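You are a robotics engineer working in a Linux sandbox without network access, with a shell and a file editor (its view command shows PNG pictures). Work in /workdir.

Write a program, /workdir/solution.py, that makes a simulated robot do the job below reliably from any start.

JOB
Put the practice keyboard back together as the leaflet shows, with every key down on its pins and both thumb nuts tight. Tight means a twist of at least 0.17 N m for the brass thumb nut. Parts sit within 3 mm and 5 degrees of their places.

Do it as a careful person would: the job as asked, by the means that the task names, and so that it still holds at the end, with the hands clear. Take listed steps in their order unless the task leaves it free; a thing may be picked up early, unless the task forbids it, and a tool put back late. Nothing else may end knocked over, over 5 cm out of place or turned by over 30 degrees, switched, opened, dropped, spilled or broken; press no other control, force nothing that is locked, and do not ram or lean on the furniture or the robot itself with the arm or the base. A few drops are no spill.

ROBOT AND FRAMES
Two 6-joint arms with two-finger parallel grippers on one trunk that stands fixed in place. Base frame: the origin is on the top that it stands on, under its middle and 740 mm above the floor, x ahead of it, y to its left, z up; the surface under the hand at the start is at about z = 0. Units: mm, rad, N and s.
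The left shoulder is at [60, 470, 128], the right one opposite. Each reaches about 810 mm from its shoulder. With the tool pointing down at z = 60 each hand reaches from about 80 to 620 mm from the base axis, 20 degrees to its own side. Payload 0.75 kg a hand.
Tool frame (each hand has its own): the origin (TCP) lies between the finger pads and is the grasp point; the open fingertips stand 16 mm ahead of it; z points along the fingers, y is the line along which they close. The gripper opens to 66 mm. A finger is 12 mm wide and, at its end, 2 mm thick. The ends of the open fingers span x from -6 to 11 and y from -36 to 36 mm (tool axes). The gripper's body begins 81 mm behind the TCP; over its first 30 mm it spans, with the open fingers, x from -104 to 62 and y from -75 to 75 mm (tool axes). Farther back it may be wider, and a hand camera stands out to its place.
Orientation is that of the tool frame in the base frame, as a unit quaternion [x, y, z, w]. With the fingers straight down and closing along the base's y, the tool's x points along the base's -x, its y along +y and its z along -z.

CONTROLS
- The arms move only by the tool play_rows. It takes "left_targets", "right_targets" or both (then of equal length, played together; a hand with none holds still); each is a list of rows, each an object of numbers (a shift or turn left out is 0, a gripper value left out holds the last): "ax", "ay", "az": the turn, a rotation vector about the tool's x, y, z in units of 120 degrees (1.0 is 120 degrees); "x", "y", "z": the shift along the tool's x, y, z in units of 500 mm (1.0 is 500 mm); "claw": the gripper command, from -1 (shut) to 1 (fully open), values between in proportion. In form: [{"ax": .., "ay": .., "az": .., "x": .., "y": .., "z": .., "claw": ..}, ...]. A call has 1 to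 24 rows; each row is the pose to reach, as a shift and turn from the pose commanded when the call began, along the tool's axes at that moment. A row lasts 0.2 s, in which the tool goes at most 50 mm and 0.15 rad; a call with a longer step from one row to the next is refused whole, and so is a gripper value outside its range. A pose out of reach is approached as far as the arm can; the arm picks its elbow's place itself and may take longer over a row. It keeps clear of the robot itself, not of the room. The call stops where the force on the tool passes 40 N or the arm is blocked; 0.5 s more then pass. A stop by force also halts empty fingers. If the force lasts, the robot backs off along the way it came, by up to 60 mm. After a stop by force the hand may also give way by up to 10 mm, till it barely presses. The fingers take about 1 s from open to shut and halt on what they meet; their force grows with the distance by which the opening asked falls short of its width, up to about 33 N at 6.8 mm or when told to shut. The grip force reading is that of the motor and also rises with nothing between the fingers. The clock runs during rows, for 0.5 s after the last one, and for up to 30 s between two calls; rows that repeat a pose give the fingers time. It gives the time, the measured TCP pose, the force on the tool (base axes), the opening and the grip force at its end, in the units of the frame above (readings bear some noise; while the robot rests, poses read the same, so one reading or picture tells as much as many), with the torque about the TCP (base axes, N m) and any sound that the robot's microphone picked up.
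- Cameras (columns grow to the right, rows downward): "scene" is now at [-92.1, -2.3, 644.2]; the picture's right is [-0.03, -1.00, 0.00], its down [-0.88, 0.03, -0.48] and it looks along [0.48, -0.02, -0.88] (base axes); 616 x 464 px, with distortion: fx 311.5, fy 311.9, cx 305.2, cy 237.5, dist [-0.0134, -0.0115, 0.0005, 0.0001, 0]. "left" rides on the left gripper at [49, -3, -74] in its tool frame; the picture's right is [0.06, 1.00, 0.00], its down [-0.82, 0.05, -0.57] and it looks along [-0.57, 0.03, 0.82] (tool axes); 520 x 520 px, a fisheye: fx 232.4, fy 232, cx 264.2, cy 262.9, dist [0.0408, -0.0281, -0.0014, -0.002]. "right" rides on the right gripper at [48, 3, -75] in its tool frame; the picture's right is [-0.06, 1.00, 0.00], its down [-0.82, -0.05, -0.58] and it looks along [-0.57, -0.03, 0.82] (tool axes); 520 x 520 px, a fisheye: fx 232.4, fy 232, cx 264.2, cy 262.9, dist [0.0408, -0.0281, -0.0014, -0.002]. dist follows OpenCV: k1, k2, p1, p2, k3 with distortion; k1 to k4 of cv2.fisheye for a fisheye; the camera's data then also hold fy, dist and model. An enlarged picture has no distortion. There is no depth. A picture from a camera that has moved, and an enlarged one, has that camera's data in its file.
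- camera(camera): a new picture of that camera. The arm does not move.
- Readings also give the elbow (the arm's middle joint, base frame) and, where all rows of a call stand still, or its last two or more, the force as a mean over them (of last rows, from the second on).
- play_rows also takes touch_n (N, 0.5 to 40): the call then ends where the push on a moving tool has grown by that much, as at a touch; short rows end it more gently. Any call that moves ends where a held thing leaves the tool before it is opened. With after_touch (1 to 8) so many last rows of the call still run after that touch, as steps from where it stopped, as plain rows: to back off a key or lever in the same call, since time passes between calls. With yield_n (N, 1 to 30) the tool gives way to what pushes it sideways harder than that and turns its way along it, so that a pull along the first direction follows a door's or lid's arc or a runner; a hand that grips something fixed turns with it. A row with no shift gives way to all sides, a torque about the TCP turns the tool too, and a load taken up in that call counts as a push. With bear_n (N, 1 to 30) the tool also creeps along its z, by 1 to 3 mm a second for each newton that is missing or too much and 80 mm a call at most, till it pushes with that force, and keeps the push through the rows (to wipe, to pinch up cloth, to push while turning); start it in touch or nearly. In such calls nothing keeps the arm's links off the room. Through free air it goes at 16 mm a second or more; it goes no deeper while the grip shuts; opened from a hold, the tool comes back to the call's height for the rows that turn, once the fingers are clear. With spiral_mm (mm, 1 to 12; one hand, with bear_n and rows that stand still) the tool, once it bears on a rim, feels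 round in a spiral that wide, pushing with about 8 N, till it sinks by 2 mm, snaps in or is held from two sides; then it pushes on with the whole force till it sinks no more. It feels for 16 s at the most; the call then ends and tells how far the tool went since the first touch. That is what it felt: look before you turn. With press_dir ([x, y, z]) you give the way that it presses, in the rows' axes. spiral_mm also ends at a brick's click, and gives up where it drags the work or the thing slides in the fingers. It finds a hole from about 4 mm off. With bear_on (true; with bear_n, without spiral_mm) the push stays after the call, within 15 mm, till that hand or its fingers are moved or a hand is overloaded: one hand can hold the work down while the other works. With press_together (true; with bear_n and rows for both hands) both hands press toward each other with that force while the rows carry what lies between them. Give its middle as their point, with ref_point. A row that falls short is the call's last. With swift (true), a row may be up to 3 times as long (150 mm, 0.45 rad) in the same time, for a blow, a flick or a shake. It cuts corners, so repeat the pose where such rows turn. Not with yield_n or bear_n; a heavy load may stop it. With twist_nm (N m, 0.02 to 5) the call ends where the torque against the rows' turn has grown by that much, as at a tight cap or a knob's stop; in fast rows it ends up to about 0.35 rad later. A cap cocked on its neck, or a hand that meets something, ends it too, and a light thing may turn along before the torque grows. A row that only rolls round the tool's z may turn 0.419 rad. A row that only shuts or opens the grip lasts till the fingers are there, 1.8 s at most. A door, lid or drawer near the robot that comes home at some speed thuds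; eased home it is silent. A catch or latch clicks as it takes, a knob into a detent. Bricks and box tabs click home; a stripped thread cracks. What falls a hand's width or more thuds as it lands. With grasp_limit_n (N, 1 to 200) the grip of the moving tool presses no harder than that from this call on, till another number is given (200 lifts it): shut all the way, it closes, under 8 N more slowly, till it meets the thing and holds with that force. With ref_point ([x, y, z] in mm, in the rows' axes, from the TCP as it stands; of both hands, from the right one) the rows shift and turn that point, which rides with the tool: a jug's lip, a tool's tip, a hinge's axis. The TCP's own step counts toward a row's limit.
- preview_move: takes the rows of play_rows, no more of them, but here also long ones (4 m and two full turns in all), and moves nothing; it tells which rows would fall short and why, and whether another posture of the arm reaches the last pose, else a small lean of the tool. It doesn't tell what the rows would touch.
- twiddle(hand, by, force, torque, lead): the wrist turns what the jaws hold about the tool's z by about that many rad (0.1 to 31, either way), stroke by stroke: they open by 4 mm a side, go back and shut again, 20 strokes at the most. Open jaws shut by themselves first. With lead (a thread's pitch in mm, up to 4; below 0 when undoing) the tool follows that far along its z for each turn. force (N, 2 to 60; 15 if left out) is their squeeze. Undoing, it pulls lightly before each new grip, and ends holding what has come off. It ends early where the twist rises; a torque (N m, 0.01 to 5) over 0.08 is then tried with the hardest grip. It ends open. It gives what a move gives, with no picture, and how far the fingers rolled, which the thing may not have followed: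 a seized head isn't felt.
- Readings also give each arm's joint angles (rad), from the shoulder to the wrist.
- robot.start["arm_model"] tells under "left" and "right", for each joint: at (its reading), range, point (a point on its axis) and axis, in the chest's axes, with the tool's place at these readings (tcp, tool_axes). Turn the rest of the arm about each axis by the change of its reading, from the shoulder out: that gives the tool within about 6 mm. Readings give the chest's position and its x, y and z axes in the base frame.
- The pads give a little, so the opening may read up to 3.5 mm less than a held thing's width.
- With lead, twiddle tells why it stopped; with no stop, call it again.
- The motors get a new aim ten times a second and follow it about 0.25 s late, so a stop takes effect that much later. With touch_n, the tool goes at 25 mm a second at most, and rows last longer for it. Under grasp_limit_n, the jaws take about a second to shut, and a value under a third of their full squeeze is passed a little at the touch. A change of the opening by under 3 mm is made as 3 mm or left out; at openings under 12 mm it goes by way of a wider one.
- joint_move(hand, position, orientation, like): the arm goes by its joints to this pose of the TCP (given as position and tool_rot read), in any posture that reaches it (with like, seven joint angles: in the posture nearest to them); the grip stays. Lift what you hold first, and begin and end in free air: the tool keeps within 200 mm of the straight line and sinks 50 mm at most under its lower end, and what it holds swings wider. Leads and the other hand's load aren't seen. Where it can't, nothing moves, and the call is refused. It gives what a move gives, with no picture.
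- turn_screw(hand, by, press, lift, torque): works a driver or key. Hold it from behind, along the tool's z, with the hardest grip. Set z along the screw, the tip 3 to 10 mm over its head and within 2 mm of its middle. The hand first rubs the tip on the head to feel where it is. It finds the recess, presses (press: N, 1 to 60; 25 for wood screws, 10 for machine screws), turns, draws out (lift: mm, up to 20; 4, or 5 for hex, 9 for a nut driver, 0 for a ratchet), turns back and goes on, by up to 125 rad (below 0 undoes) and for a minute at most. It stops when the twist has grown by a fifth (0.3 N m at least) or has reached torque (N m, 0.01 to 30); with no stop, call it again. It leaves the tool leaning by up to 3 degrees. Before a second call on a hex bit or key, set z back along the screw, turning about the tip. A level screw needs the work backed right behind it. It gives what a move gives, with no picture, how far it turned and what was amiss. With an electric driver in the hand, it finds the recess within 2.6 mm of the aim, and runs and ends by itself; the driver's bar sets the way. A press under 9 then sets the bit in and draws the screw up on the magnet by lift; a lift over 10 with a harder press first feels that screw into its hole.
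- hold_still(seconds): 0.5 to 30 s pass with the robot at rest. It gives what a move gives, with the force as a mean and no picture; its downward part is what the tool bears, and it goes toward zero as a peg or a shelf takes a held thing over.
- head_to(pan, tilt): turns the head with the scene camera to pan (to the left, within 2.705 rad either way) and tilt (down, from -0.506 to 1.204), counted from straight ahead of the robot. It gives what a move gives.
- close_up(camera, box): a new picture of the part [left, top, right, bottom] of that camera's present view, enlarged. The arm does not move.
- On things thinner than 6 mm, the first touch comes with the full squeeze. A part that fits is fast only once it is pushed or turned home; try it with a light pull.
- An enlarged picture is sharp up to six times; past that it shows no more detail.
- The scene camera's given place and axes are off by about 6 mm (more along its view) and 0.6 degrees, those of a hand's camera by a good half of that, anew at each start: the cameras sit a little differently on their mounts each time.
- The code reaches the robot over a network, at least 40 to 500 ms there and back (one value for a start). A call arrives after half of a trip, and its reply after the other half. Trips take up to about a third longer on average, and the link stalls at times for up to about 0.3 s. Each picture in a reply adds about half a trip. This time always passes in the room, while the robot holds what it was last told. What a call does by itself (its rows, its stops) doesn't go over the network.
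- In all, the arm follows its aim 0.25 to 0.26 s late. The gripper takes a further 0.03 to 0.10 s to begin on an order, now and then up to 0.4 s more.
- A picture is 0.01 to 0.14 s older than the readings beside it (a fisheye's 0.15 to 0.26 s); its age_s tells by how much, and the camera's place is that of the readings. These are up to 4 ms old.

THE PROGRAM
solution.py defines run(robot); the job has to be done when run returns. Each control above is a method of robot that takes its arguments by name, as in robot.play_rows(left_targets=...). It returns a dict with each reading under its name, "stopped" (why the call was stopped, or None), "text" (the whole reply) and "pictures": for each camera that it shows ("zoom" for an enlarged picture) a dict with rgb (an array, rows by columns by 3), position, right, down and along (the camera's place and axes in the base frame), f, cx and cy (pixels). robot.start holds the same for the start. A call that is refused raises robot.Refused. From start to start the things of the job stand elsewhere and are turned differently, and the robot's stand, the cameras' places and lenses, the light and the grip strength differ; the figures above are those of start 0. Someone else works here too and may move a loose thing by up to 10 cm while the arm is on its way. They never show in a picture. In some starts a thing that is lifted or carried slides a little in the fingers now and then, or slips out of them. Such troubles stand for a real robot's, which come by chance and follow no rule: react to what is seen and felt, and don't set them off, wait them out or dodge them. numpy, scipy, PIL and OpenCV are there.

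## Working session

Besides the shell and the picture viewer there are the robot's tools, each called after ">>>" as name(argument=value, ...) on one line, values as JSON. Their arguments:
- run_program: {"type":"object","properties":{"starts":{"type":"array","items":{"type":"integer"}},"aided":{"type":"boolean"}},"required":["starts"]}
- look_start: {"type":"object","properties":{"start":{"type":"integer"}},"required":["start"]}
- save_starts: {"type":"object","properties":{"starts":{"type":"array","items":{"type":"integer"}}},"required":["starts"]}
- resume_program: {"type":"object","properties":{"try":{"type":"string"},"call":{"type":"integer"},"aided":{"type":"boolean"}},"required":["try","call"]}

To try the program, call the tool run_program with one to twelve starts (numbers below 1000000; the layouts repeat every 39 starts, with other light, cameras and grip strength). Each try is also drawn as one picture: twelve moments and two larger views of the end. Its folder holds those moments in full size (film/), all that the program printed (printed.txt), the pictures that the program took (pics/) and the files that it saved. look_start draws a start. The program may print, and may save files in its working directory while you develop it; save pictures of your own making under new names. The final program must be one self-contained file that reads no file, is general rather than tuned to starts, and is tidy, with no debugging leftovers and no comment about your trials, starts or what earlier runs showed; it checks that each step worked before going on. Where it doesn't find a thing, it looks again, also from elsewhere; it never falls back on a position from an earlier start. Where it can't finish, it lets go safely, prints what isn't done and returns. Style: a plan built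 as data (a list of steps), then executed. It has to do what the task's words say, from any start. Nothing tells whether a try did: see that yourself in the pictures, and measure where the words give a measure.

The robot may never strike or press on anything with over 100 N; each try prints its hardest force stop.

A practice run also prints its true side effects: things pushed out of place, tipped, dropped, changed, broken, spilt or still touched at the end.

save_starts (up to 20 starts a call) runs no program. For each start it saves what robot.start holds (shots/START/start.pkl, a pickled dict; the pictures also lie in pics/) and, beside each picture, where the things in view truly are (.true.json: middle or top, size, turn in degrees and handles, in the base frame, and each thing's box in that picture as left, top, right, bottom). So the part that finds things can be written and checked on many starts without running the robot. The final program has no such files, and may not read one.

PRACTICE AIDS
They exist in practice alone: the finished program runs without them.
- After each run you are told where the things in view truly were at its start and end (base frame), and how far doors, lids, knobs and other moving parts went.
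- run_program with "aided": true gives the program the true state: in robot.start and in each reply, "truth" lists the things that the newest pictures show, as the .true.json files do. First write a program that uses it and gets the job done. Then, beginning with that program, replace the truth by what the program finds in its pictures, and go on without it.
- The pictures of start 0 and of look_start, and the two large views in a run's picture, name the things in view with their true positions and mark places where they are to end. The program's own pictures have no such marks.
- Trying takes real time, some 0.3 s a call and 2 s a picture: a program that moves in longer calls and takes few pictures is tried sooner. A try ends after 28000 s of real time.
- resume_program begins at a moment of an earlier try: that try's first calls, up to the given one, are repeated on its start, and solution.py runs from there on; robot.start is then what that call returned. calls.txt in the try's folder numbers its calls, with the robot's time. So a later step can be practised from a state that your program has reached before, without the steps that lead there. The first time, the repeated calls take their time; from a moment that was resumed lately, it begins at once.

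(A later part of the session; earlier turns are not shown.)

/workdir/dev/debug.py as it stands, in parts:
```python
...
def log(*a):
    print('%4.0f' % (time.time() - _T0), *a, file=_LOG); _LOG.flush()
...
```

```bash
cd /workdir && ./sl 033_start186 "slat" | cut -c1-260 | head -90; cat dev/seq.py; cat /tmp/t6.py /tmp/t2.py 2>/dev/null
```

```text
1827 == seating the front slat t 1254.0 call 704
  route front slat 5.8 [('left', ([0., 0., 20.]), ([0., 0., -1.]), 0)] [k180][k181][k182]route front slat 4.0 [('left', ([-0., 0., 20.]), ([-0., -0., -1.]), 0)] [k183][k184]
  1863 seen [-0.4 -4.6 67.0 0.3 -4.7 60.7]  h46/45 h41/40[k185][k186]
  1869 seen [0.9 0.8 40.4 1.1 0.7 38.9]  h31/33 h30/30 h24/24[k187][k188]
  1877 seen [-2.4 -1.1 22.6 -2.5 -1.1 24.0]  h19/20 h19/18 h27/28 h22/23 h22/20 h21/19 h29/29 h25/25 h20/20 h17/18 h26/26 h26/25 h20/19 h18/18 h16/15 h15/16[k189][k190]
  1906 seen [-1.1 0.0 17.7 -1.1 -0.0 14.9]  h16/16 h29/28 h24/23[k191][k192]
  1925 seen [-1.1 0.1 25.9 -1.2 0.1 22.3]  h20/20 h17/19 h26/27 h23/23 h19/19 h17/18 h17/17 h17/17[k193][k194]
  1962 seen [-1.7 -0.2 19.3 -0.9 -0.2 16.1]  h17/17 h27/26 h23/23[k195][k196]
  1984 seen [-0.8 0.0 23.1 -0.0 0.0 21.4]  h19/20 h19/20 h17/16 h17/16[k197][k198]
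  2005 seen [-3.0 0.0 20.1 -2.4 0.0 17.0]  h26/27 h25/24[k199][k200]
  2026 seen [-3.4 -0.0 23.5 -2.9 -0.0 25.1]  h22/21 h19/18 h25/26 h22/23 h20/20 h18/18 h24/25 h24/24 h19/18 h19/18 h24/25 h25/25 h20/21 h19/19 h19/18 h19/18[k201][k202][k203][k204][k205][k206][k207][k208][k209][k210][k211][k212][k213][k214][k215][k216]
  2108 seen [-2.8 -0.3 18.3 -5.9 -0.4 25.2]  h25/26 h21/22[k217][k218]
  2133 seen [-4.3 0.6 18.3 -4.7 0.6 22.5]  h22/21 h21/20 h25/25 h23/22 h21/21 h21/21 h26/26 h26/25 h20/21 h20/21 h25/26 h24/24 h21/21 h21/21 h21/20 h21/20[k219][k220]
  2202 seen [-5.0 -1.2 22.8 -3.9 -1.2 21.0]  h25/25 h24/22[k221][k222]
  2219 seen [-4.3 -2.3 22.6 -3.5 -2.3 21.9]  h22/21 h22/21 h24/25 h23/23 h21/21 h22/20 h27/27 h21/21 h21/21 h21/21 h24/25 h24/24 h21/21 h21/21 h22/20 h21/20[k223][k224]
  2293 seen [-4.8 -1.5 23.7 -4.2 -1.5 23.0]  h39/40
  2300 TROUBLE seating the front slat Trouble("the front slat didn't find its guides")[k225][k226][k227][k228][k229][k230][k231][k232][k233][k234][k235][k236][k237][k238][k239][k240][k241][k242][k243][k244][k245][k246][k247][k248][k249][k250]
2329 == seating the front slat t 1465.8 call 854
  route front slat 22.2 [('left', ([-1., -4., 11.]), ([0.1, -0.2, -1.]), 0), ('right', ([25., 1., 13.]), ([-0.3, 1. , -0.]), 0), ('left', ([-25., 0., 20.]), ([0., 0., -1.]), 0)] [k251]
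  2351 TROUBLE seating the front slat Trouble('a pose is out of the reach of the right arm')[k252][k253][k254][k255]
2406 == seating the front slat t 1545.7 call 886
  route front slat 5.1 [('left', ([0., 0., 20.]), ([0., 0., -1.]), 0)] [k256][k257][k258]route front slat 4.0 [('left', ([-0., -0., 20.]), ([-0., 0., -1.]), 0)] [k259][k260]
  2451 seen [19.2 17.2 67.8 12.5 17.0 62.5]  h47/48 h40/40[k261][k262]
  2457 seen [12.4 5.1 40.0 8.6 5.1 39.9]  h36/36 h30/31 h30/31[k263][k264]
  2474 seen [13.4 7.8 27.0 11.4 7.5 36.3]  h31/31 h32/30 h31/30 h32/30 h32/29 h32/29 h31/30 h31/30 h32/29 h32/28 h31/30 h31/29 h30/27 h30/26 h27/22 h26/22[k265][k266]
  2564 seen [15.4 7.6 24.9 11.2 7.6 21.8]  h22/25 h23/23[k267][k268]
  2583 seen [16.1 7.2 23.9 11.7 6.9 35.3]  h29/28 h28/26 h27/27 h28/25 h28/26 h27/24 h26/26 h27/25 h27/25 h28/24 h27/25 h26/25 h27/24 h27/24 h24/20 h24/20[k269][k270]
  2678 seen [14.0 8.0 25.4 7.8 7.7 36.1]  h29/31 h28/29[k271][k272]
  2695 seen [14.3 8.3 26.2 8.3 7.9 37.0]  h30/29 h26/23 h25/25 h26/24 h26/24 h26/24 h24/25 h24/24 h24/24 h24/23 h24/25 h24/24 h24/24 h24/23 h25/22 h25/22[k273][k274]
  2780 seen [8.6 7.8 24.2 3.7 7.6 32.8]  h26/30 h27/29[k275][k276]
  2799 seen [6.5 10.4 28.8 2.8 10.3 33.2]  2807 STOP left stopped in row 6 (left hand): the force on the tool passed its limit at 47 
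  2807 TROUBLE seating the front slat Trouble('the left arm was stopped: stopped in row 6 (left hand): the force on the tool passed [k277][k278][k279][k280][k281][k282][k283]
2832 == seating the front slat t 1716.3 call 991
  route front slat 22.2 [('left', ([-16., 1., 2.]), ([-0.2, 0. , -1.]), 0), ('right', ([-50., -1., 13.]), ([0.3, -1. , -0.]), 0), ('left', ([0., 0., 20.]), ([0., 0., -1.]), 0)] [k284][k285][k286]route front slat 12.1 [('right', ([-49., -0., 13.]), ([0.3, -1. ,
  2908 seen [6.0 -3.7 70.8 3.3 -3.8 64.9]  h48/47 h42/42[k292][k293]
  2914 seen [0.6 -1.3 41.3 1.2 -1.3 41.5]  h35/36 h28/29 h24/23[k294][k295]
  2921 seen [-2.7 -0.2 22.4 -3.5 -0.2 22.5]  h19/20 h18/18 h25/28 h20/22 h18/19 h18/19 h28/27 h23/23 h22/21 h19/19 h19/18 h19/18[k296][k297]
  2958 seen [-1.0 -0.0 19.1 -1.2 -0.1 17.2]  h18/17 h25/26 h22/23[k298][k299]
  2978 seen [-1.1 -0.2 23.5 0.3 -0.2 22.3]  h21/21 h20/19 h24/25 h21/21 h20/20 h19/19 h26/26 h23/23 h20/20 h19/19 h19/18 h19/18[k300][k301]
  3034 seen [-0.8 -0.5 17.5 0.4 -0.5 15.3]  h17/16 h27/28 h24/25[k302][k303]
  3051 seen [0.2 0.1 24.6 0.8 0.1 22.8]  h21/21 h18/18 h15/15 h16/15[k304][k305]
  3068 seen [0.6 -0.5 16.8 -0.1 -0.5 14.6]  h16/16 h26/27 h26/26[k306][k307]
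  3086 seen [-0.9 -0.6 26.2 -1.2 -0.6 26.2]  h21/21 h19/18 h26/26 h22/23 h18/18 h17/17 h26/26 h24/24 h20/20 h18/19 h26/27 h25/26 h20/20 h18/19 h16/17 h16/17[k308][k309]
  3154 seen [-1.4 0.9 17.0 -0.3 0.9 16.9]  h17/17 h26/27 h24/23[k310][k311]
  3171 seen [-1.6 -1.0 23.9 -1.3 -1.0 21.8]  h22/22 h17/17 h26/26 h26/25 h21/19 h17/18 h25/26 h21/21 h19/19 h18/18 h25/26 h20/21 h20/20 h18/18 h16/17 h16/16[k312][k313]
  3242 seen [-2.0 -0.3 16.6 -1.7 -0.3 17.0]  h17/18 h28/28 h24/23[k314][k315]
  3261 seen [-0.7 -1.4 24.0 -0.0 -1.4 20.5]  h22/22 h19/18 h25/26 h25/25 h21/20 h19/19 h26/27 h25/25 h21/21 h19/18 h16/15 h17/15[k316][k317]
  3318 seen [-0.6 -2. 16.5 -1.1 -2. 16.4]  h17/16 h43/43
  3330 TROUBLE seating the front slat Trouble("the front slat didn't find its guides")[k318][k319][k320][k321]
3370 == seating the front slat t 1992.0 call 1171
  route front slat 5.1 [('left', ([0., 0., 20.]), ([0., 0., -1.]), 0)] [k322][k323][k324]route front slat 4.0 [('left', ([0., -0., 20.]), ([-0., 0., -1.]), 0)] [k325][k326]
  3405 seen [7.0 -0.6 64.3 6.2 -0.6 62.3]  h48/47 h41/40[k327][k328]
  3411 seen [0.0 0.1 42.1 1.8 0.1 40.7]  h32/33 h27/28 h22/22[k329][k330]
  3417 seen [-2.4 -0.0 19.7 -3.5 -0.0 21.6]  h19/20 h19/19 h27/28 h24/25 h20/20 h18/19 h26/26 h22/23 h21/21 h19/19 h18/17 h18/17[k331][k332]
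  3440 seen [-1.9 -0.0 19.1 -1.6 -0.0 16.6]  h18/17 h27/28 h25/24[k333][k334]
  3459 seen [-2.8 -1.2 26.2 -0.9 -1.2 22.6]  h21/21 h19/18 h27/27 h23/24 h21/21 h19/19 h27/28 h24/24 h21/20 h18/18 h26/26 h23/23 h20/20 h19/19 h17/17 h18/17[k335][k336]
  3531 seen [-0.2 -0.7 16.2 -0.3 -0.7 16.4]  h16/16 h27/27 h24/24[k337][k338]
  3549 seen [-0.1 0.5 24.4 0.3 0.5 22.9]  h22/22 h20/19 h29/28 h23/23 h19/19 h16/16 h26/27 h22/22 h22/21 h20/19 h28/28 h25/24 h21/20 h18/17 h17/15 h16/15[k339][k340]
  3616 seen [0.2 -0.7 16.5 -0.1 -0.7 16.0]  h16/16 h25/26 h23/23[k341][k342]
  3636 seen [0.4 1.0 22.1 0.5 1.0 22.9]  h21/21 h19/19 h17/16 h17/16[k343][k344]
  3659 seen [-0.1 0.2 16.9 0.1 0.2 16.0]  h16/16 h25/27 h21/23[k345][k346]
  3678 seen [-4.9 0.2 26.2 -2.4 0.2 23.3]  h21/21 h21/20 h27/27 h23/22 h20/21 h20/19 h25/26 h21/22 h20/20 h19/20 h26/26 h24/24 h20/20 h19/19 h19/19 h20/19[k347][k348]
  3751 seen [-1.4 -2.2 16.8 -2.4 -2.2 16.0]  h26/26 h24/24[k349][k350]
  3769 seen [-2.1 -0.7 23.7 -2.5 -0.8 25.0]  h21/21 h20/19 h26/25 h21/22 h20/20 h19/18 h27/26 h27/26 h18/18 h18/18 h26/26 h24/23 h21/21 h18/18 h17/16 h17/16[k351][k352]
  3837 seen [-1.5 -0.5 17.8 -0.9 -0.5 16.2]  h17/17 h40/43
  3850 TROUBLE seating the front slat Trouble("the front slat didn't find its guides")[k353][k354][k355][k356][k357][k358][k359][k360][k361][k362][k363][k364][k365][k366][k367][k368][k369][k370][k371][k372][k373][k374][k375][k376][k377][k378]
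3895 == seating the front slat t 2232.6 call 1335
  route front slat 5.1 [('left', ([0., 0., 20.]), ([0., 0., -1.]), 0)] [k379][k380][k381]route front slat 4.0 [('left', ([0., -0., 20.]), ([0., 0., -1.]), 0)] [k382][k383]
  3937 seen [18.3 -0.4 68.6 13.7 -0.5 68.0]  h47/48 h40/40[k384][k385]
  3943 seen [4.3 2.9 42.7 2.9 2.9 40.6]  h38/37 h29/29 h29/28[k386][k387]
  3957 seen [6.7 0.2 39.0 3.3 -0.9 17.8]  h29/27 h29/27 h28/27 h23/23 h21/20 h19/18 h24/24 h24/24 h18/19 h18/19 h24/25 h24/24 h18/19 h18/19 h10/11[k388][k389]
  4005 seen [-1.7 -0.0 11.1 0.9 -0.1 9.1] [k390][k391]
  4010 seen [-1.9 0.1 10.8 1. 0.0 8.7] [k392][k393][k394][k395][k396][k397][k398][k399][k400][k401]
  4022 SEATED front slat 0.8 [-0.8 -0.0 3.6 0.5 -0.0 1.3] [0.8 0.6 0.5 0.6 0.4] [k402][k403][k404][k405][k406][k407][k408][k409][k410][k411]
  4030 SEATED front slat 0.8 [0.5 -0.2 1.1 0.9 -0.2 0.2] [0.8 0.6 0.3 0.6 0.4] 
exec(open('/workdir/dev/lib.py').read())
import re
def seqs(run,pat):
    """per attempt: (place name, [(k numbers, logged misses)...])"""
    out=[];on=False;ks=[]
    for l in open(f'/workdir/runs/{run}/log.txt'):
        w=l.split()
        if len(w)<2: continue
        if w[1]=='==':
            on=bool(re.search(pat,l)) and 'seating' in l;ks=[]
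            if on: out.append((re.search('seating the (.*) t ',l)[1],[]))
        elif not on: continue
        elif w[1].startswith('[k'): ks.append(int(w[1][2:-1]))
        elif w[1]=='route' and ks: pre=ks[-1];ks=[];out[-1][1][:]=[([pre],None)]
        elif w[1]=='seen': out[-1][1].append((ks,np.array(l[l.index('[')+1:l.index(']')].split(),float)));ks=[]
        elif w[1]=='TROUBLE': on=False
    return [o for o in out if len(o[1])>1]
def toolof(v,T):
    return min((P for s,P in v.grippers if s is PALM),key=lambda P:np.linalg.norm(P[:3,3]-T[:3,3]))
def replay(run,name,looks,method,show=None):
    place=next(p for p in PLACES if p.name==name);at=None;res=[]
    for ks,old in looks:
        two=len(place.kind.alike)>1 and old is not None
        vs=[kept(run,k) for k in (ks[-2:] if two else ks[-1:])];W=vs[0][1];views=[v for v,_ in vs]
        tool=toolof(views[0],W[0][1])
        if old is None or at is None:
            at=inv(tool)@W[0][1]
            if old is None: continue
        T,score=method(views,place.kind,tool,at,W[1:]);at=inv(tool)@T
        frame=next(P for s,P in W if s is FRAME);L=inv(frame)@T
        seat=min((place.pose@a for a in place.kind.alike),key=lambda S:apart(S,L)[1])
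        res.append((old,misses(L,seat,place).ravel(),score,views,[(place.kind.shape,T)]+W[1:]))
    return res
def tight(roll):
    def method(views,kind,tool,at,rest):
        T=tool@at;r=best_fit(views,[(kind.shape,T)],rest,spread((2,0.7,1.5),(roll,2.5,0.6)),apply(tool,TIP-4*Z),0.55,3,tool[:3,:3])
        return r.motion@T,r.score
    return method
exec(open('/workdir/dev/seq.py').read())
import os
def level(at,shape):
    """roll/yaw/offset of a bar in the tool frame"""
    R=at[:3,:3];n=R[:,np.abs(R[1]).argmax()];n=n*np.sign(n[1]);mid=apply(at,shape.middle)
    return np.degrees(n[2]),np.degrees(n[0]),(mid-PINCH)@n
for run in sorted(os.path.basename(p) for p in glob.glob('runs/03[23]_*')):
    for name,looks in seqs(run,sys.argv[1]):
        out=[]
        for ks,old in looks[1:7]:
            if len(ks)<2: continue
            v,W=kept(run,ks[-2]);T=W[0][1];tool=toolof(v,T)
            out.append('h%2.0f %5.1f %4.1f %4.1f'%(old[2],*level(inv(tool)@T,W[0][0])))
        print(run[4:],name[:5],' | '.join(out))
exec(open('/workdir/dev/seq.py').read())
def new(roll,first=12,later=2.5):
    st={'n':0}
    def method(views,kind,tool,at,rest):
        T=tool@at;S=spread((2,0.7,1.5),(roll,2.5,0.6));piv=apply(tool,TIP-4*Z)
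        r=best_fit(views,[(kind.shape,T)],rest,S,piv,0.55,3,tool[:3,:3]);T=r.motion@T
        if len(views)>1:
            T=shifted(T,slide_to_ends(views[1],(kind.shape,T),rest,later if st['n'] else first))
            r=best_fit(views,[(kind.shape,T)],rest,S*[0.35,1,1,1,1,1],piv,0.55,3,tool[:3,:3]);T=r.motion@T
        st['n']+=1
        return T,r.score
    return method
f=lambda v:' '.join('%5.1f'%x for x in v)
for r in sys.argv[1].split(','):
    run='032_start'+r
    for name,looks in seqs(run,sys.argv[2]):
        print(r,name)
        Rs=[replay(run,name,looks[:5],new(float(x))) for x in sys.argv[3].split(',')]
        for rows in zip(*Rs): print('  ',f(rows[0][0]),*[' |'+f(m)+' %.2f'%sc for old,m,sc,_,_ in rows])
```

```bash
cd /workdir && W=190 ./tr 033_start186 2329 2480 "  frame " | cut -c1-190 | head -90
```

```text
2329 sight front slat 0.17 192 [-0.4 0.27 1.17 0.98 8.94 -0.47] [k243]
2329 sight front slat 0.18 200 [-2.11 -0. -0.13 -0.41 11.56 -0.79] [k244]
2329 sight front slat 0.44 125 [ -2.05 0.49 -5.79 1.34 -16.16 0.42] [k245]
2329 sight front slat 0.35 179 [-3.26 0.05 4.9 2.77 -6.5 -1.82] [k249]
2329 sight front slat 0.33 200 [-2.54 0.74 -2.82 2.39 7.27 -0.65] [k250]
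2329 == seating the front slat t 1465.8 call 854
2330 route front slat 22.2 [('left', array([-1., -4., 11.]), array([ 0.1, -0.2, -1. ]), 0), ('right', array([25., 1., 13.]), array([-0.3, 1. , -0. ]), 0), ('left', array([-25., 0., 20.]
2330 travel left [202. 21. 129.] via 2 margin 7.0 q [0.93 0.4 1.63 0.98 1.35 2.58]
2338 follow left [-43. -16. -3. -40. -8. 0.] [24.4 3.15]
2338 travel right [178. -43. 169.] via 4 margin 7.0 q [ 1.67 0.05 2.02 -1.15 0.89 -2.94]
2347 follow right [ -1. -11. -9. 18. 4. -8.] [5.58 1.08]
2349 grip right 61.0 61.0 0.0 None
2349 sight front slat 0.71 170 [-3.16 -2.66 -4.07 -8.44 -2.01 9.21] [k251]
2351 grip right 44.0 44.0 0.1 None
2351 TROUBLE seating the front slat Trouble('a pose is out of the reach of the right arm') 
2352 grip left 0 7.0 25.5 None
2352 travel left [280. 470. 280.] via 2 margin 7.0 q [-0.02 -0.49 1.87 0.01 1.8 0.03]
2358 follow left [-40. 9. -17. -29. -1. -5.] [14.92 2.92]
2358 travel right [ 280. -470. 280.] via 2 margin 7.0 q [ 0.01 -0.5 1.87 0.01 1.78 -0.02]
2368 follow right [14. -1. -1. -5. 4. 6.] [2.03 0.52]
2374 sight red rail 0.93 206 [-0.02 -0.04 0.03 0.06 0.08 0.03] [k252]
2374 sight thumb nut 0.69 41 [ 0.19 -0.04 -0.03 -0.08 0.03 0. ] [k253]
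2374 sight thumb nut 0.65 39 [ 0.31 0.03 0.01 0.08 0.03 -0. ] [k254] [k255]
2376 travel left [232. 196. 99.] via 2 margin 7.0 q [ 0.9 -0.14 2.2 0.27 0.98 -2.32]
2384 follow left [-48. -5. -9. -28. -3. -6.] [20.48 2.49]
2386 glide left 0 [13.65 8.3 -2.75 0.75 -1.44 0.84] [-36. 5. 2. -29. -11. -8.] F [1.0, -1.0, 1.3]
2388 glide left 0 [13.92 9.76 -4.02 0.84 -0.8 1.32] [-44. 9. 2. -21. -7. -11.] F [1.8, -0.7, 1.8]
2389 glide left 0 [13.17 9.39 -2.92 0.71 -0.89 1.01] [-42. 6. 2. -21. -6. -13.] F [1.1, -0.3, 1.6]
2391 glide left 0 [12.51 7.59 -3.84 1.07 -0.92 1.01] [-33. 13. -3. -30. -5. 2.] F [1.3, -1.1, 1.7]
2393 glide left 0 [14.52 8.81 -3.82 0.9 -0.94 0.85] [-42. 13. -4. -26. -5. -13.] F [3.9, -1.0, 2.5]
2399 glide left 0 [20.33 11.58 1.3 0.64 -1.44 2. ] [-60. -2. -7. -35. 2. -2.] F [4.6, 4.7, 12.0]
2403 grip left 26.0 26.2 0.0 None
2406 glide left None [15.21 9.05 1. 0.41 -1.38 1.12] [-44. -1. -5. -24. -2. -13.] F [-0.1, 0.5, -3.9]
2406 == seating the front slat t 1545.7 call 886
2407 route front slat 5.1 [('left', array([ 0., 0., 20.]), array([ 0., 0., -1.]), 0)]
2407 travel left [237. 196. 107.] via 2 margin 7.0 q [ 1.02 -0.05 2.05 0.01 1.17 1.07]
2412 follow left [-47. -7. -8. -15. 1. -7.] [18.41 2.25]
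2412 grip left 43.0 43.2 0.0 None
2413 sight front slat 0.57 112 [-0.07 3.68 0.08 -0.05 0.03 1.98] [k256]
2425 reconsider front slat 0.44 0.47 [ 0. -0. 1.]
2431 grip left 26.0 26.2 0.0 None
2432 glide left None [12.68 8.66 -2.2 0.63 -0.7 1.61] [-39. 4. 3. -19. -5. -1.] F [-0.1, 0.3, 2.2]
2433 glide left None [11.39 5.36 -0.61 0.45 -0.58 1.43] [-32. 7. -6. -15. 0. 1.] F [1.6, -1.6, 1.6]
2434 sight front slat 0.67 125 [ 0.12 0.48 0.72 -0.05 -0.11 0.27] [k257]
2435 glide left None [10.21 7.43 -0.89 0.29 -0.42 1.9 ] [-35. -0. 4. -11. -3. 5.] F [1.6, -1.4, 1.5]
2436 glide left None [ 8.98 6.21 -0.49 0.39 -0.34 1.07] [-29. 1. 0. -11. 1. -4.] F [0.3, 0.6, 1.0]
2438 glide left 0 [ 8.29 5.26 0.34 0.27 -0.19 1.75] [-28. 0. -2. -7. 4. 7.] F [1.6, -0.6, 1.5]
2441 grip left 0 7.0 24.7 None
2444 glide left None [ 8.21 5.69 2.86 -0.2 -0.69 1.56] [-27. -11. 2. -9. -1. 5.] F [0.0, 1.8, -3.1]
2445 sight front slat 0.56 126 [ 0.21 0.11 -0.2 0.04 -0.7 -0.12] [k258]
2445 route front slat 4.0 [('left', array([-0., -0., 20.]), array([-0., 0., -1.]), 0)]
2445 travel left [288. 28. 118.] via 2 margin 2.5 q [1.11 0.47 1.27 0.01 1.41 2.73]
2449 follow left [-32. -26. 16. -9. -12. -1.] [19.21 2.18]
2451 sight front slat 0.82 324 [ 0.01 10.67 1.38 -0.41 -1.36 0.05] [k259] [k260]
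2451 seen [19.29 17.21 67.81 12.56 17.03 62.55]
2453 glide left None [11.07 6.4 1.15 0.11 -0.31 1.6 ] [-23. -4. 4. -6. 0. 5.] F [-2.9, 6.4, -2.0]
2453 at 46.5 [14. 6.35 47.46 8.32 6.27 47.86]
2455 glide left None [10.49 5.34 -0.68 0.1 -0.31 1.19] [-21. -1. 3. -6. -4. 0.] F [0.7, -1.4, 2.5]
2455 at 40.5 [12.73 5.3 39.63 8.51 5.26 40.01]
2457 sight front slat 0.79 317 [-0.18 -0.27 0.41 -0.06 -0.19 -0.02] [k261] [k262]
2457 seen [12.4 5.13 40.07 8.67 5.1 39.91]
2460 glide left None [11.24 6.72 1.35 0.1 -0.2 1.52] [-25. -5. 4. -4. 1. 3.] F [0.1, 2.9, 3.0]
2460 at 34.5 [13.88 6.73 35.7 8.46 6.66 36.05]
2466 glide left None [12.3 6.09 1.96 0.2 0.05 1.63] [-27. 1. -8. -1. 11. 2.] F [0.5, 0.9, 8.5]
2466 at 28.5 [14.95 6.18 30.14 9.16 6.1 30.85]
2471 glide left None [12.29 5.98 7.2 0.09 -0.35 1.34] [-25. -7. -13. -6. 19. 0.] F [1.7, 2.2, 14.6]
2471 at 23.2 [14.71 6. 30.27 9.94 5.95 30.57]
2474 sight front slat 0.73 294 [-0.05 0.33 0.27 2.88 -0.2 -0.38] [k263] [k264]
2474 seen [13.47 7.81 27.03 11.46 7.59 36.38]
```

```bash
cd /workdir && for r in 159 175 176 178 181 194; do echo $r; ./sl 033_start$r "slat" | cut -c1-200 | head -30; done
```

```text
159

1732 == seating the front slat t 1219.3 call 698
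  route front slat 7.5 [('right', ([0., -0., 6.]), ([0., -0., 1.]), 0)] [k192][k193]route front slat 7.4 [('right', ([0., -0., 6.]), ([0., -0., 1.]), 0)] [k194][k195]route front slat 5.1 [('right', ([
  2122 TROUBLE seating the front slat Trouble('the front slat is not seen in the other hand')[k200][k201][k202][k203][k204]
2144 == seating the front slat t 1363.1 call 749
  route front slat 21.4 [('right', ([-1., 0., 8.]), ([-0., -0., 1.]), 0), ('left', ([-50., -2., 13.]), ([0., -1., -0.]), 0), ('right', ([0., 0., 20.]), ([0., 0., -1.]), 0)] [k205][k206][k207][k208][k2
  2201 TROUBLE seating the front slat Trouble('the front slat is not seen in the other hand')[k230][k231][k232][k233]
2256 == seating the front slat t 1464.3 call 792
  route front slat 14.4 [('left', ([0., -3., 13.]), ([0., -1., -0.]), 0), ('right', ([-50., 0., 20.]), ([0., 0., -1.]), 0)] [k234][k235][k236]route front slat 13.3 [('left', ([-0., -1., 13.]), ([-0., 
  2344 seen [3.5 1.7 75.0 6.1 1.4 63.5]  h46/46 h42/42[k244][k245]
  2349 seen [0.3 0.1 40.3 -1.0 0.0 44.6]  h36/36 h30/29 h24/24[k246][k247]
  2356 seen [-0.2 0.1 23.9 0.5 0.1 23.8]  h21/20 h19/19 h13/14 h10/9[k248][k249]
  2368 seen [0.4 -0.6 9.3 1.2 -0.6 5.8] [k250][k251]
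  2373 seen [0.5 -0.0 9.4 1.3 -0.0 5.7] [k252][k253][k254][k255][k256][k257][k258][k259][k260][k261]
  2385 SEATED front slat 0.8 [1.4 0.0 -0.1 1.7 0.0 -1.0] [0.8 0.5 0.5 0.5 0.4] 
175

2053 == seating the front slat t 1573.5 call 747
  route front slat 5.2 [('left', ([0., 0., 20.]), ([0., 0., -1.]), 0)] [k211][k212][k213]route front slat 4.2 [('left', ([0., 0., 20.]), ([0., -0., -1.]), 0)] [k214][k215]
  2090 seen [-4.5 -4.9 59.7 0.0 -5.0 62.1]  h47/47 h38/39[k216][k217]
  2096 seen [-0.2 1.9 38.8 0.9 1.9 38.8]  h35/35 h29/29 h21/22[k218][k219]
  2103 seen [-1.3 -0.0 18.8 -2.9 -0.0 21.7]  h19/19 h18/18 h14/13 h10/12[k220][k221]
  2116 seen [-2.9 1.0 11.4 -3.2 1.0 9.4] [k222][k223]
  2122 seen [-3. 0.5 10.9 -3.1 0.5 9.0] [k224][k225][k226][k227][k228][k229][k230][k231][k232][k233]
  2131 SEATED front slat 0.8 [1.1 0.1 -0.6 0.3 0.1 1.0] [0.8 0.6 0.5 0.6 0.5] 
176

2182 == seating the front slat t 1640.6 call 749
  route front slat 5.5 [('right', ([0., 0., 20.]), ([0., 0., -1.]), 0)] [k210][k211][k212]route front slat 3.1 [('right', ([1., -0., 23.]), ([0., -0., -1.]), 0)] [k213][k214]
  2206 seen [5.1 -1.1 65.9 6.5 -1.3 73.0]  h51/51 h43/43[k215][k216]
  2213 seen [2.6 0.2 43.3 2.7 0.2 43.6]  h37/36 h30/31 h25/24[k217][k218]
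  2222 seen [0.4 -0.0 25.0 1.4 -0.0 23.5]  h20/19 h20/19 h26/25 h22/22 h20/20 h19/18 h28/27 h25/25 h19/19 h19/19 h12/12[k219][k220]
  2247 seen [0.6 0.5 11.0 -0.2 0.5 11.1] [k221][k222]
  2257 seen [0.6 0.5 10.5 -0.2 0.5 10.4] [k223][k224][k225][k226][k227][k228][k229][k230][k231][k232]
  2270 SEATED front slat 0.8 [1.4 0.0 -0.5 0.4 0.0 0.0] [0.8 0.6 0.5 0.6 0.5] 
178

1686 == seating the front slat t 1230.7 call 661
  route front slat 5.6 [('left', ([0., 0., 20.]), ([0., 0., -1.]), 0)] [k175][k176]route front slat 5.6 [('left', ([0., 0., 20.]), ([0., 0., -1.]), 0)] [k177][k178][k179]route front slat 4.0 [('left',
  1733 seen [1.7 -4.1 65.6 2.1 -4.1 65.1]  h45/46 h42/41[k182][k183]
  1740 seen [-0.7 -0.4 43.1 0.3 -0.4 40.4]  h35/35 h28/29 h23/23[k184][k185]
  1749 seen [-0.5 -0.2 23.7 0.0 -0.2 23.3]  h23/23 h17/17 h12/12[k186][k187]
  1758 seen [-1.1 -0.2 12.8 -1.1 -0.2 12.8] [k188][k189]
  1761 seen [-0.9 0.1 11.8 -1.5 0.1 12.8] [k190][k191][k192][k193][k194][k195][k196][k197][k198][k199]
  1775 SEATED front slat 0.8 [0.9 -0.1 0.3 0.9 -0.1 0.5] [0.8 0.6 0.5 0.6 0.5] 
181

1949 == seating the front slat t 1422.0 call 743
  route front slat 5.3 [('left', ([0., 0., 20.]), ([0., 0., -1.]), 0)] [k183][k184][k185]route front slat 4.0 [('left', ([-0., -0., 20.]), ([-0., 0., -1.]), 0)] [k186][k187]
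  1978 seen [0.1 -3.6 66.9 2.2 -3.7 61.7]  h44/44 h41/41[k188][k189]
  1984 seen [0.2 -0.5 39.9 0.1 -0.5 41.7]  h35/35 h28/29 h23/23[k190][k191]
  1993 seen [0.6 -0.4 22.0 -0.2 -0.4 22.4]  h23/22 h19/18 h28/28 h24/24 h20/20 h19/19 h13/12[k192][k193]
  2007 seen [-0.5 -0.7 13.5 -0.1 -0.7 13.3] [k194][k195]
  2013 seen [-0.4 -0.7 13. 0.3 -0.7 12.2] [k196][k197][k198][k199][k200][k201][k202][k203][k204][k205]
  2026 SEATED front slat 0.8 [1.5 0.0 -0.9 1.0 0. 0.0] [0.8 0.5 0.4 0.5 0.5] 
194

1697 == seating the front slat t 1155.2 call 671
  route front slat 5.4 [('left', ([0., 0., 20.]), ([0., 0., -1.]), 0)] [k180][k181]route front slat 5.4 [('left', ([0., 0., 20.]), ([0., 0., -1.]), 0)] [k182][k183][k184]route front slat 21.4 [('left'
  1869 seen [0.6 -6.3 70.9 -2.2 -6.4 71.3]  h46/45 h41/40[k193][k194]
  1876 seen [0.4 -0.4 42.1 -0.1 -0.4 40.8]  h36/36 h30/29 h24/24[k195][k196]
  1883 seen [1.6 -0.3 22.0 1.1 -0.3 23.8]  h19/19 h19/19 h13/13[k197][k198]
  1891 seen [-0.5 0.1 15.1 -0.0 0.1 12.3]  h7/9[k199][k200]
  1901 seen [-0.5 0.6 7.4 -1.0 0.6 10.0] [k201][k202]
  1906 seen [-0.6 0.6 7.5 -1.2 0.6 10.4] [k203][k204][k205][k206][k207][k208][k209][k210][k211][k212]
  1919 SEATED front slat 0.7 [-0.0 0.1 2.4 -0.6 0.1 3.7] [0.7 0.6 0.5 0.5 0.4] [k213][k214][k215][k216][k217][k218][k219][k220][k221][k222]
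  1929 SEATED front slat 0.8 [1.5 0.1 -0.0 1.2 0.1 0.2] [0.8 0.6 0.4 0.7 0.3] 
```

```bash
cd /workdir && ls runs/033_start186 | grep -v '^k[0-9]\|^state' ; sed -n 853,862p runs/033_start186/calls.txt | cut -c1-400; echo; sed -n 530,545p runs/033_start166/calls.txt | cut -c1-400; python - <<'P'
import re,glob,numpy as np
M=[]
for f in sorted(glob.glob('runs/03[23]_*/log.txt')):
    for l in open(f):
        if 'follow' in l:
            m=re.findall(r'\[([^\]]*)\]',l)
            M.append((f[5:17],l.split()[0],np.array(m[0].split(),float),np.array(m[1].split(),float)))
A=np.array([m[2] for m in M]);print(len(A))
np.set_printoptions(precision=1,suppress=True,linewidth=200)
for p in (50,90,99,99.7):print(p,np.percentile(np.abs(A),p,axis=0),np.percentile([m[3] for m in M],p,axis=0))
for m in M:
    if m[3][0]>20 or m[3][1]>2.5 or abs(m[2][0])>22: print(m)
P
```

```text
calls.txt
film
film.png
log.txt
pics
printed.txt
solution.py
853 1467.9 s close_up
854 1470.3 s camera
855 1479.0 s play_rows
856 1480.6 s play_rows
857 1486.1 s play_rows
858 1491.6 s play_rows
859 1493.2 s play_rows
860 1494.6 s play_rows
861 1494.7 s camera
862 1496.4 s play_rows

530 1009.1 s play_rows
531 1010.8 s play_rows
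532 1011.0 s camera
533 1011.5 s close_up
534 1015.9 s play_rows
535 1016.8 s play_rows
536 1018.1 s play_rows
537 1018.3 s camera
538 1019.9 s play_rows
539 1024.2 s play_rows
540 1028.2 s play_rows
541 1028.4 s camera
542 1032.7 s play_rows
543 1036.6 s play_rows
544 1040.2 s play_rows
545 1041.9 s play_rowsTraceback (most recent call last):
  File "<stdin>", line 7, in <module>
IndexError: list index out of range
```

```bash
cd /workdir && python - <<'P'
import re,glob,numpy as np
M=[]
for f in sorted(glob.glob('runs/033_*/log.txt')):
    for l in open(f):
        if 'follow' in l:
            m=re.findall(r'\[([^\]]*)\]',l)
            M.append((f[5:17],l.split()[0],l.split()[2],np.array(m[0].split(),float),np.array(m[1].split(),float)))
A=np.array([m[3] for m in M]);print(len(A))
np.set_printoptions(precision=1,suppress=True,linewidth=200)
for p in (50,90,99,99.7):print(p,np.percentile(np.abs(A),p,axis=0),np.percentile([m[4] for m in M],p,axis=0))
for m in M:
    if m[4][0]>22 or m[4][1]>2.7 or abs(m[3][0])>22: print(*m)
P
cat runs/033_start166/printed.txt | head -30; W=190 ./tr 033_start166 1380 1500 "  frame " | head -50
```

```text
762
50 [5. 9. 9. 5. 4. 6.] [5.4 0.9]
90 [12.  16.9 16.  13.  10.  13. ] [9.9 1.4]
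99 [101.6  75.8  83.9  43.6 129.8  55.4] [80.6 10. ]
99.7 [393.2 103.3 147.7  75.9 151.2 221.7] [86.6 12.1]
033_start166 1545 right [-104.  -49.  -91.   83.  129. -104.] [71.7  6. ]
033_start166 1568 right [-45. 107. -87. -24.  18.  -2.] [29.2  3.7]
033_start166 1739 right [-100.  -75.  -61.   58.   96.  -55.] [79.   6.6]
033_start166 1790 right [ 1431.  1322. -1633.  -427.    37. -2153.] [555.9 164.2]
033_start166 2069 right [ -29.  -35. -124.   41.  142.  -33.] [58.   4.5]
033_start166 2111 right [ 1594.  1368. -1614.  -481.  -100. -2116.] [615.9 156.1]
033_start166 2249 right [-97. -81. -57.  39. 131.  48.] [83.4 12.3]
033_start166 2297 right [-391.  -94.   -8.   13.  152. -222.] [84.1  9.9]
033_start166 2467 right [ -28.  -38. -116.   46.  132.  -46.] [56.9  3.8]
033_start166 2512 right [ 16.  62.   7. -10. -49.  50.] [23.7  2.4]
033_start166 2644 right [-107.   -2. -157.   37.  122.   -5.] [76.6 10.1]
033_start166 2690 right [-236.  -66.   28.   25.   77.  -70.] [49.8  9.5]
033_start166 2819 right [-93. -77. -82.  55. 142.  28.] [83.  11.7]
033_start166 2873 right [-394.  -92.  -12.   10.  175. -219.] [86.7 10.6]
033_start166 2999 right [-96. -73. -97.  56. 149.  19.] [85.8 11.6]
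033_start166 3049 right [-391.  -90.  -11.   10.  175. -221.] [86.1 10.5]
033_start175 3277 right [-25.   8. -11.  16.  -6. -46.] [5.  1.7]
033_start186 1838 right [23. -3. -7. -3.  2.  9.] [4.9 0.9]
033_start186 2317 left [-36.   4.  -2. -33. -19.  -7.] [14.8  2.9]
033_start186 2338 left [-43. -16.  -3. -40.  -8.   0.] [24.4  3.1]
033_start186 2358 left [-40.   9. -17. -29.  -1.  -5.] [14.9  2.9]
033_start186 2384 left [-48.  -5.  -9. -28.  -3.  -6.] [20.5  2.5]
033_start186 2412 left [-47.  -7.  -8. -15.   1.  -7.] [18.4  2.2]
033_start186 2449 left [-32. -26.  16.  -9. -12.  -1.] [19.2  2.2]
033_start186 3343 left [-29.   2.   7.  12. -12. -10.] [4.8 1.2]
033_start186 3356 left [-29.  -3. -16.  -5.   4. -11.] [12.5  1.3]
033_start186 3372 left [-23.  -9.  12.  -2.  -7.  -9.] [7.9 0.8]
033_start186 3862 left [-38.   3.  -5.   5.  -0.  -7.] [7.1 1.8]
033_start186 3881 left [-32.  -1. -19. -16.   3.   6.] [15.2  2.1]
033_start186 3897 left [-29.  -9.   8.  -9.  -2.   4.] [11.3  1.8]
033_start186 3934 left [-29. -12. -11.  -5.   2.  -9.] [18.1  1.7]
033_start194 3094 right [-27.  13. -13.  16. -12. -37.] [7.  1.4]
seating the black key A sharp: the fingers missed the black key
seating the black key A sharp: the fingers missed the black key
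seating the black key A sharp: the fingers missed the black key
seating the black key A sharp: the fingers missed the black key
seating the black key A sharp: the fingers missed the black key
seating the black key A sharp: the fingers missed the black key
seating the black key A sharp: the fingers missed the black key
seating the black key A sharp: the fingers missed the black key
Not done: seating the black key A sharp; seating the left cheek; seating the right cheek; seating the front slat; seating the red rail; seating the left thumb nut; seating the right thumb nut; tightening the left thumb nut; tightening the right thumb nut

1380 sight black key 0.78 150 [ 0.01 0.12 0.63 0.3 -0.49 -0. ] [k111]
1380 seen [ 1.09 -0.16 0.57 1.09 -0.25 -0.04]
1383 grip left 17.8 17.9 0.0 None
1384 glide left None [-0.29 -0.38 -1.54 0.05 0.1 0.03] [ 0. 3. -0. 1. -1. 1.] F [0.6, -0.2, -2.8]
1385 grip left 50 49.9 0.0 None
1388 sight black key 0.51 210 [ 0.66 0.1 0.15 -0.01 1.2 -0.12] [k112] [k113]
1388 SEATED black key D sharp 0.51 [0.34 0.11 0.3 0.35 0.25 1.68] [0.51]
1388 == seating the black key F sharp t 863.4 call 448
1388 route black key F sharp 0.6 [('right', array([-40., 0., 23.]), array([ 0., 0., -1.]), 0)]
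1388 travel left [280. 470. 280.] via 2 margin 2.0 q [-0.02 -0.44 1.83 0.01 1.78 0.04]
1392 follow left [ 8. -4. -15. -5. 10. -5.] [5.33 0.88]
1392 travel right [ 288. -312. 111.] via 2 margin 7.0 q [ 0.66 -0.2 2.2 -0.03 1.11 2.23]
1395 follow right [ 4. -9. -6. -3. 0. 7.] [4.55 0.87]
1395 grip right 46.8 47.3 0.1 None
1396 sight black key 0.80 178 [ 1.67 -2.17 -0.04 0.27 -0.13 -0.72] [k114]
1397 grip right 29.8 30.4 0.0 None
1399 glide right None [-0.1 0.46 -0.42 -0.19 -0.1 0.09] [ 4. 2. -0. -4. -1. 5.] F [0.0, 1.1, 3.1]
1399 glide right None [ 0.9 0. 0.81 -0.02 0.06 -0.35] [-2. 1. -5. 0. 4. 4.] F [0.2, 2.1, 1.5]
1400 sight black key 0.84 157 [ 0.09 -0.02 -0.16 0.21 -0.04 -0.07] [k115]
1401 glide right None [-1.05 -0.01 0.35 0.04 0.4 0.14] [-1. -0. -1. 6. 7. -7.] F [-0.8, 1.0, 2.7]
1402 glide right None [ 0.75 -0.19 0.54 -0.12 0.09 0.13] [-2. 2. -4. -1. 5. -4.] F [0.6, 0.5, 1.6]
1403 glide right 0 [ 0.44 -0.44 -0.41 -0.18 0.16 0.02] [-2. 4. -3. -1. 3. -1.] F [1.0, -0.1, 2.2]
1406 grip right 0 11.0 26.3 None
1409 glide right None [ 0.34 0.41 0.74 0.32 -0.33 -0.16] [-0. -5. 2. 1. -5. 2.] F [-1.0, -0.4, -3.4]
1410 sight black key 0.59 171 [-0.11 0.89 -0.38 -0.15 -0.12 0. ] [k116]
1410 route black key F sharp 0.0 [('right', array([-41., -0., 23.]), array([ 0., 0., -1.]), 0)]
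1410 travel right [364. -21. 137.] via 2 margin 4.5 q [ 1.01 0.74 0.76 -0.04 1.62 -2.13]
1417 follow right [-7. -5. -7. 1. -0. 3.] [6.28 0.92]
1419 sight black key 0.79 125 [ 0.1 -0.13 0.54 -0.18 0.81 0.09] [k117]
1419 seen [ 5.42 -0.53 65.4 5.43 0.04 66.09]
1420 glide right None [ 1.48 -0.98 -3.61 -0.25 0.34 -0.2 ] [-4. 7. -0. 3. 0. -1.] F [7.4, 9.2, 0.9]
1420 at 50.7 [ 1.48 -1.28 46.82 1.48 -1.06 47.21]
1421 glide right None [ 0.43 0.02 -0.97 -0.33 -0.38 0.18] [ 3. 3. -2. -9. 0. -1.] F [6.9, 10.8, 1.7]
1421 at 44.7 [ 0.89 -0.05 44.01 0.89 -0.26 43.58]
1423 sight black key 0.83 150 [ 0.1 0.03 0.45 -0.05 -0.21 0.02] [k118]
1423 seen [ 1.15 0.61 44.4 1.16 0.37 43.45]
1424 glide right None [ 0.02 0.57 -0.37 0.03 -0.09 0.21] [ 1. 1. -1. -1. -2. -3.] F [6.1, 10.2, 1.4]
1424 at 41.7 [ 0.11 0.88 41.39 0.11 0.64 41.29]
1425 glide right 0 [-0.18 -0.96 -2.6 -0.28 0.14 0.15] [-0. 1. 7. -1. -2. -3.] F [5.7, 8.8, 0.0]
1425 at 39.7 [-0.24 -0.92 37. -0.24 -1.09 37.16]
1427 glide right None [-0. -0.74 0.2 -0.2 0.06 -0.14] [-0. 0. -1. -1. 4. 2.] F [-2.2, -4.2, -2.1]
1427 at 48.7 [-0. -0.83 48.86 -0. -0.66 48.93]
1428 glide right None [ 0.31 -0.5 0.17 -0.1 -0.02 0.08] [-1. -0. -1. -1. 2. -2.] F [3.7, 7.0, 0.2]
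1428 at 44.7 [ 0.36 -0.37 44.88 0.36 -0.45 44.87]
1429 glide right None [-0.46 -1.37 -6.04 -0.29 0.22 -0.26] [ -1. -0. 20. 1. -14. 4.] F [2.9, 4.2, 0.1]
1429 at 41.7 [-0.58 -1.64 35.49 -0.58 -1.35 35.75]
1431 glide right 0 [-0.01 -0.5 -0.44 -0.04 0.07 -0.13] [-1. -1. 3. 1. -1. 2.] F [-1.7, -3.8, -3.3]
1431 at 39.7 [-0.02 -0.5 39.2 -0.02 -0.35 39.28]
1432 glide right 0 [ 0.61 0.45 3.28 0.24 -0.1 0.1 ] [-1. -1. -8. 1. 5. -3.] F [1.6, 1.4, 1.7]
```

```bash
cd /workdir && W=190 ./tr 033_start166 1525 1800 "  frame " | head -60; ls runs/033_start166/film; ls runs/033_start166/state*
```

```text
1526 glide right 0.0 [ 0.42 0.26 2.2 0.07 -0.02 -0.01] [-1. -1. -6. 0. 6. -1.] F [2.4, 2.9, 1.6]
1526 at 0.0 [0.44 0.31 2.21 0.44 0.32 2.19]
1528 glide right 0.0 [ 0.41 0.16 1.6 0.07 -0.02 -0.01] [-1. -1. -4. 0. 4. -1.] F [2.4, 3.6, 1.2]
1528 at 0.0 [0.43 0.2 1.62 0.43 0.21 1.59]
1530 glide right 0.75 [-0.12 -0.12 -1.09 -0.05 0.02 -0.16] [ 0. 1. 2. -0. -2. 3.] F [3.2, 5.2, 0.4]
1530 at 0.0 [-0.46 -0.59 -1.1 -0.46 -0.4 -1.08]
1532 sight black key 0.79 156 [-0.1 0.13 -0.94 -0.09 0.69 0.56] [k129]
1532 seen [-0.68 -0.14 -1.55 -0.67 -0.56 -0.62]
1537 grip right 17.8 17.8 0.0 None
1539 glide right None [-0.09 0.64 -1.26 -0.01 0.12 0.05] [ 0. 4. -2. 2. -0. -1.] F [-0.5, 0.7, -3.9]
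1540 grip right 50 49.9 0.0 None
1543 sight black key 0.71 203 [-0.4 -0.16 -1.42 0.01 0.85 0.41] [k130] [k131]
1543 SEATED black key G sharp 0.71 [-0.64 -0.21 -1.32 -0.63 -0.68 -0.34] [0.71]
1543 == seating the black key A sharp t 1010.8 call 533
1543 route black key A sharp 7.6 [('right', array([-62., 0., 25.]), array([ 0.5, -0. , -0.9]), 0)]
1543 travel right [ 31. 128. 93.] via 2 margin -18.2 q [ 1.81 0.88 0.74 -0.59 1.33 -1.89]
1545 follow right [-104. -49. -91. 83. 129. -104.] [71.74 6.01]
1546 ASTRAY right [-104. -44. -99. 83. 136. -104.]
1547 grip right 46.8 46.9 0.1 None
1547 sight black key 0.57 196 [-3.19 -2.59 -0.49 0.32 0.05 -0.47] [k132]
1548 grip right 29.8 29.9 0.1 None
1551 glide right None [ 55.26 -12.83 44.9 -2.89 3.86 -5.01] [-109. -56. -71. 95. 132. -105.] F [-0.6, 2.9, 2.6]
1553 glide right None [ 54.55 -14.58 41.91 -3.12 3.55 -4.82] [-106. -66. -42. 91. 118. -101.] F [0.6, -1.1, 1.6]
1554 sight black key 0.60 159 [-0.15 -0.28 -0.48 0.09 0.06 0.2 ] [k133]
1556 glide right None [ 52.85 -15.85 37.6 -3.29 3.63 -4.8 ] [-104. -71. -19. 93. 106. -93.] F [0.9, -2.1, 2.1]
1558 glide right None [ 50.86 -17.97 34.73 -3.28 3.6 -4.96] [-99. -81. 11. 90. 92. -79.] F [-0.1, -3.2, 1.4]
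1560 glide right 0 [ 49.92 -13.23 38.03 -2.15 3.51 -4.74] [-97. -76. -7. 86. 85. -77.] F [0.6, 3.1, 1.7]
1561 grip right 0 0.0 20.4 None
1562 grip right 17.8 18.0 0.1 None
1564 glide right None [ 53.85 -10.74 32.74 -2.82 3.46 -4.56] [-110. 31. -191. 73. 175. -110.] F [0.1, -0.6, -2.4]
1564 TROUBLE seating the black key A sharp Trouble('the fingers missed the black key') 
1564 glide right None [38.74 -3.51 -3.11 -0.31 1.15 -2.6 ] [-74. 8. -10. 24. -1. -22.] F [0.4, -2.7, -0.4]
1564 travel right [ 280. -470. 280.] via 2 margin 7.0 q [ 0.05 -0.48 1.87 -0.03 1.74 0.06]
1568 follow right [-45. 107. -87. -24. 18. -2.] [29.17 3.72]
1575 sight cheek 0.91 120 [ 0.18 -0.12 -0.12 -0.07 0.09 -0.07] [k134]
1575 sight cheek 0.80 127 [-0.11 0.06 -0.12 -0.07 0.05 -0.34] [k135]
1576 sight front slat 0.76 198 [ 0.07 0. -0.24 -0.11 -0.02 -0.03] [k136]
1576 sight thumb nut 0.69 42 [ 0.03 0.08 -0.03 -0.06 0.07 -0. ] [k138]
1576 sight thumb nut 0.44 34 [ 2.13 -0.61 0.58 -0. 0.09 -0. ] [k139]
1718 found black key 0.40 [127. 193. 20.] [ 0.05 -0.03 1. ] [k140]
1719 == seating the black key A sharp t 1055.0 call 558
1719 route black key A sharp 7.3 [('right', array([-62., 0., 25.]), array([ 0.5, -0. , -0.9]), 0)]
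1719 travel right [ 32. 127. 93.] via 2 margin -14.3 q [ 1.81 0.87 0.78 -0.59 1.3 -1.88]
1739 follow right [-100. -75. -61. 58. 96. -55.] [78.99 6.62]
1740 ASTRAY right [-101. -75. -62. 58. 96. -55.]
1740 grip right 46.8 47.0 0.1 None
1741 sight black key 0.58 185 [-3.59 -2.36 -0.51 0.29 0.16 0.2 ] [k141]
1763 reconsider black key 0.22 0.25 [0.08 0.01 1. ]
1771 grip right 17.8 18.0 0.1 None
1774 glide right None [55.6 -9.35 52.51 0.04 2.63 -6.07] [-101. -77. -44. 60. 98. -57.] F [-0.2, -0.1, 1.3]
1776 glide right None [ 54.79 -11.18 47.85 -0.23 2.52 -6.16] [-98. -83. -18. 58. 86. -47.] F [0.1, -1.9, 1.1]
1777 sight black key 0.59 142 [ 0.45 -0.51 -0.28 -0.01 0. -0.02] [k142]
1780 glide right None [ 53.72 -11.24 46.11 -0.16 2.31 -5.59] [-96. -89. 2. 54. 71. -47.] F [0.5, 1.8, 1.7]
1782 glide right None [51.59 -9.86 47.85 0.56 2.35 -5.48] [-92. -95. 11. 51. 59. -38.] F [0.5, 1.5, 2.5]
1784 glide right 0 [51.02 -9.06 42.92 0.25 2.44 -5.59] [-91. -83. 3. 54. 60. -37.] F [0.6, -1.2, 1.1]
1785 grip right 0 0.0 19.8 None
1786 grip right 17.8 18.0 0.0 None
1787 glide right None [53.32 -9.62 40.38 0.23 2.48 -5.68] [-101. -27. -98. 52. 104. -55.] F [-0.5, 1.9, -3.7]
1787 TROUBLE seating the black key A sharp Trouble('the fingers missed the black key') 
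00_0s.png
01_84s.png
02_153s.png
03_239s.png
04_371s.png
05_570s.png
06_877s.png
07_1056s.png
08_1293s.png
09_1468s.png
10_1709s.png
11_1830s.png
runs/033_start166/state_00_call0.pkl
runs/033_start166/state_01_call10.pkl
runs/033_start166/state_02_call31.pkl
runs/033_start166/state_03_call55.pkl
runs/033_start166/state_04_call55.pkl
runs/033_start166/state_05_call100.pkl
runs/033_start166/state_06_call141.pkl
runs/033_start166/state_07_call179.pkl
runs/033_start166/state_08_call220.pkl
runs/033_start166/state_09_call257.pkl
runs/033_start166/state_10_call292.pkl
runs/033_start166/state_11_call345.pkl
runs/033_start166/state_12_call378.pkl
runs/033_start166/state_13_call413.pkl
runs/033_start166/state_14_call448.pkl
runs/033_start166/state_15_call491.pkl
runs/033_start166/state_16_call533.pkl
runs/033_start166/state_16_call558.pkl
runs/033_start166/state_16_call586.pkl
runs/033_start166/state_16_call620.pkl
runs/033_start166/state_16_call647.pkl
runs/033_start166/state_16_call679.pkl
runs/033_start166/state_16_call706.pkl
runs/033_start166/state_16_call733.pkl
```

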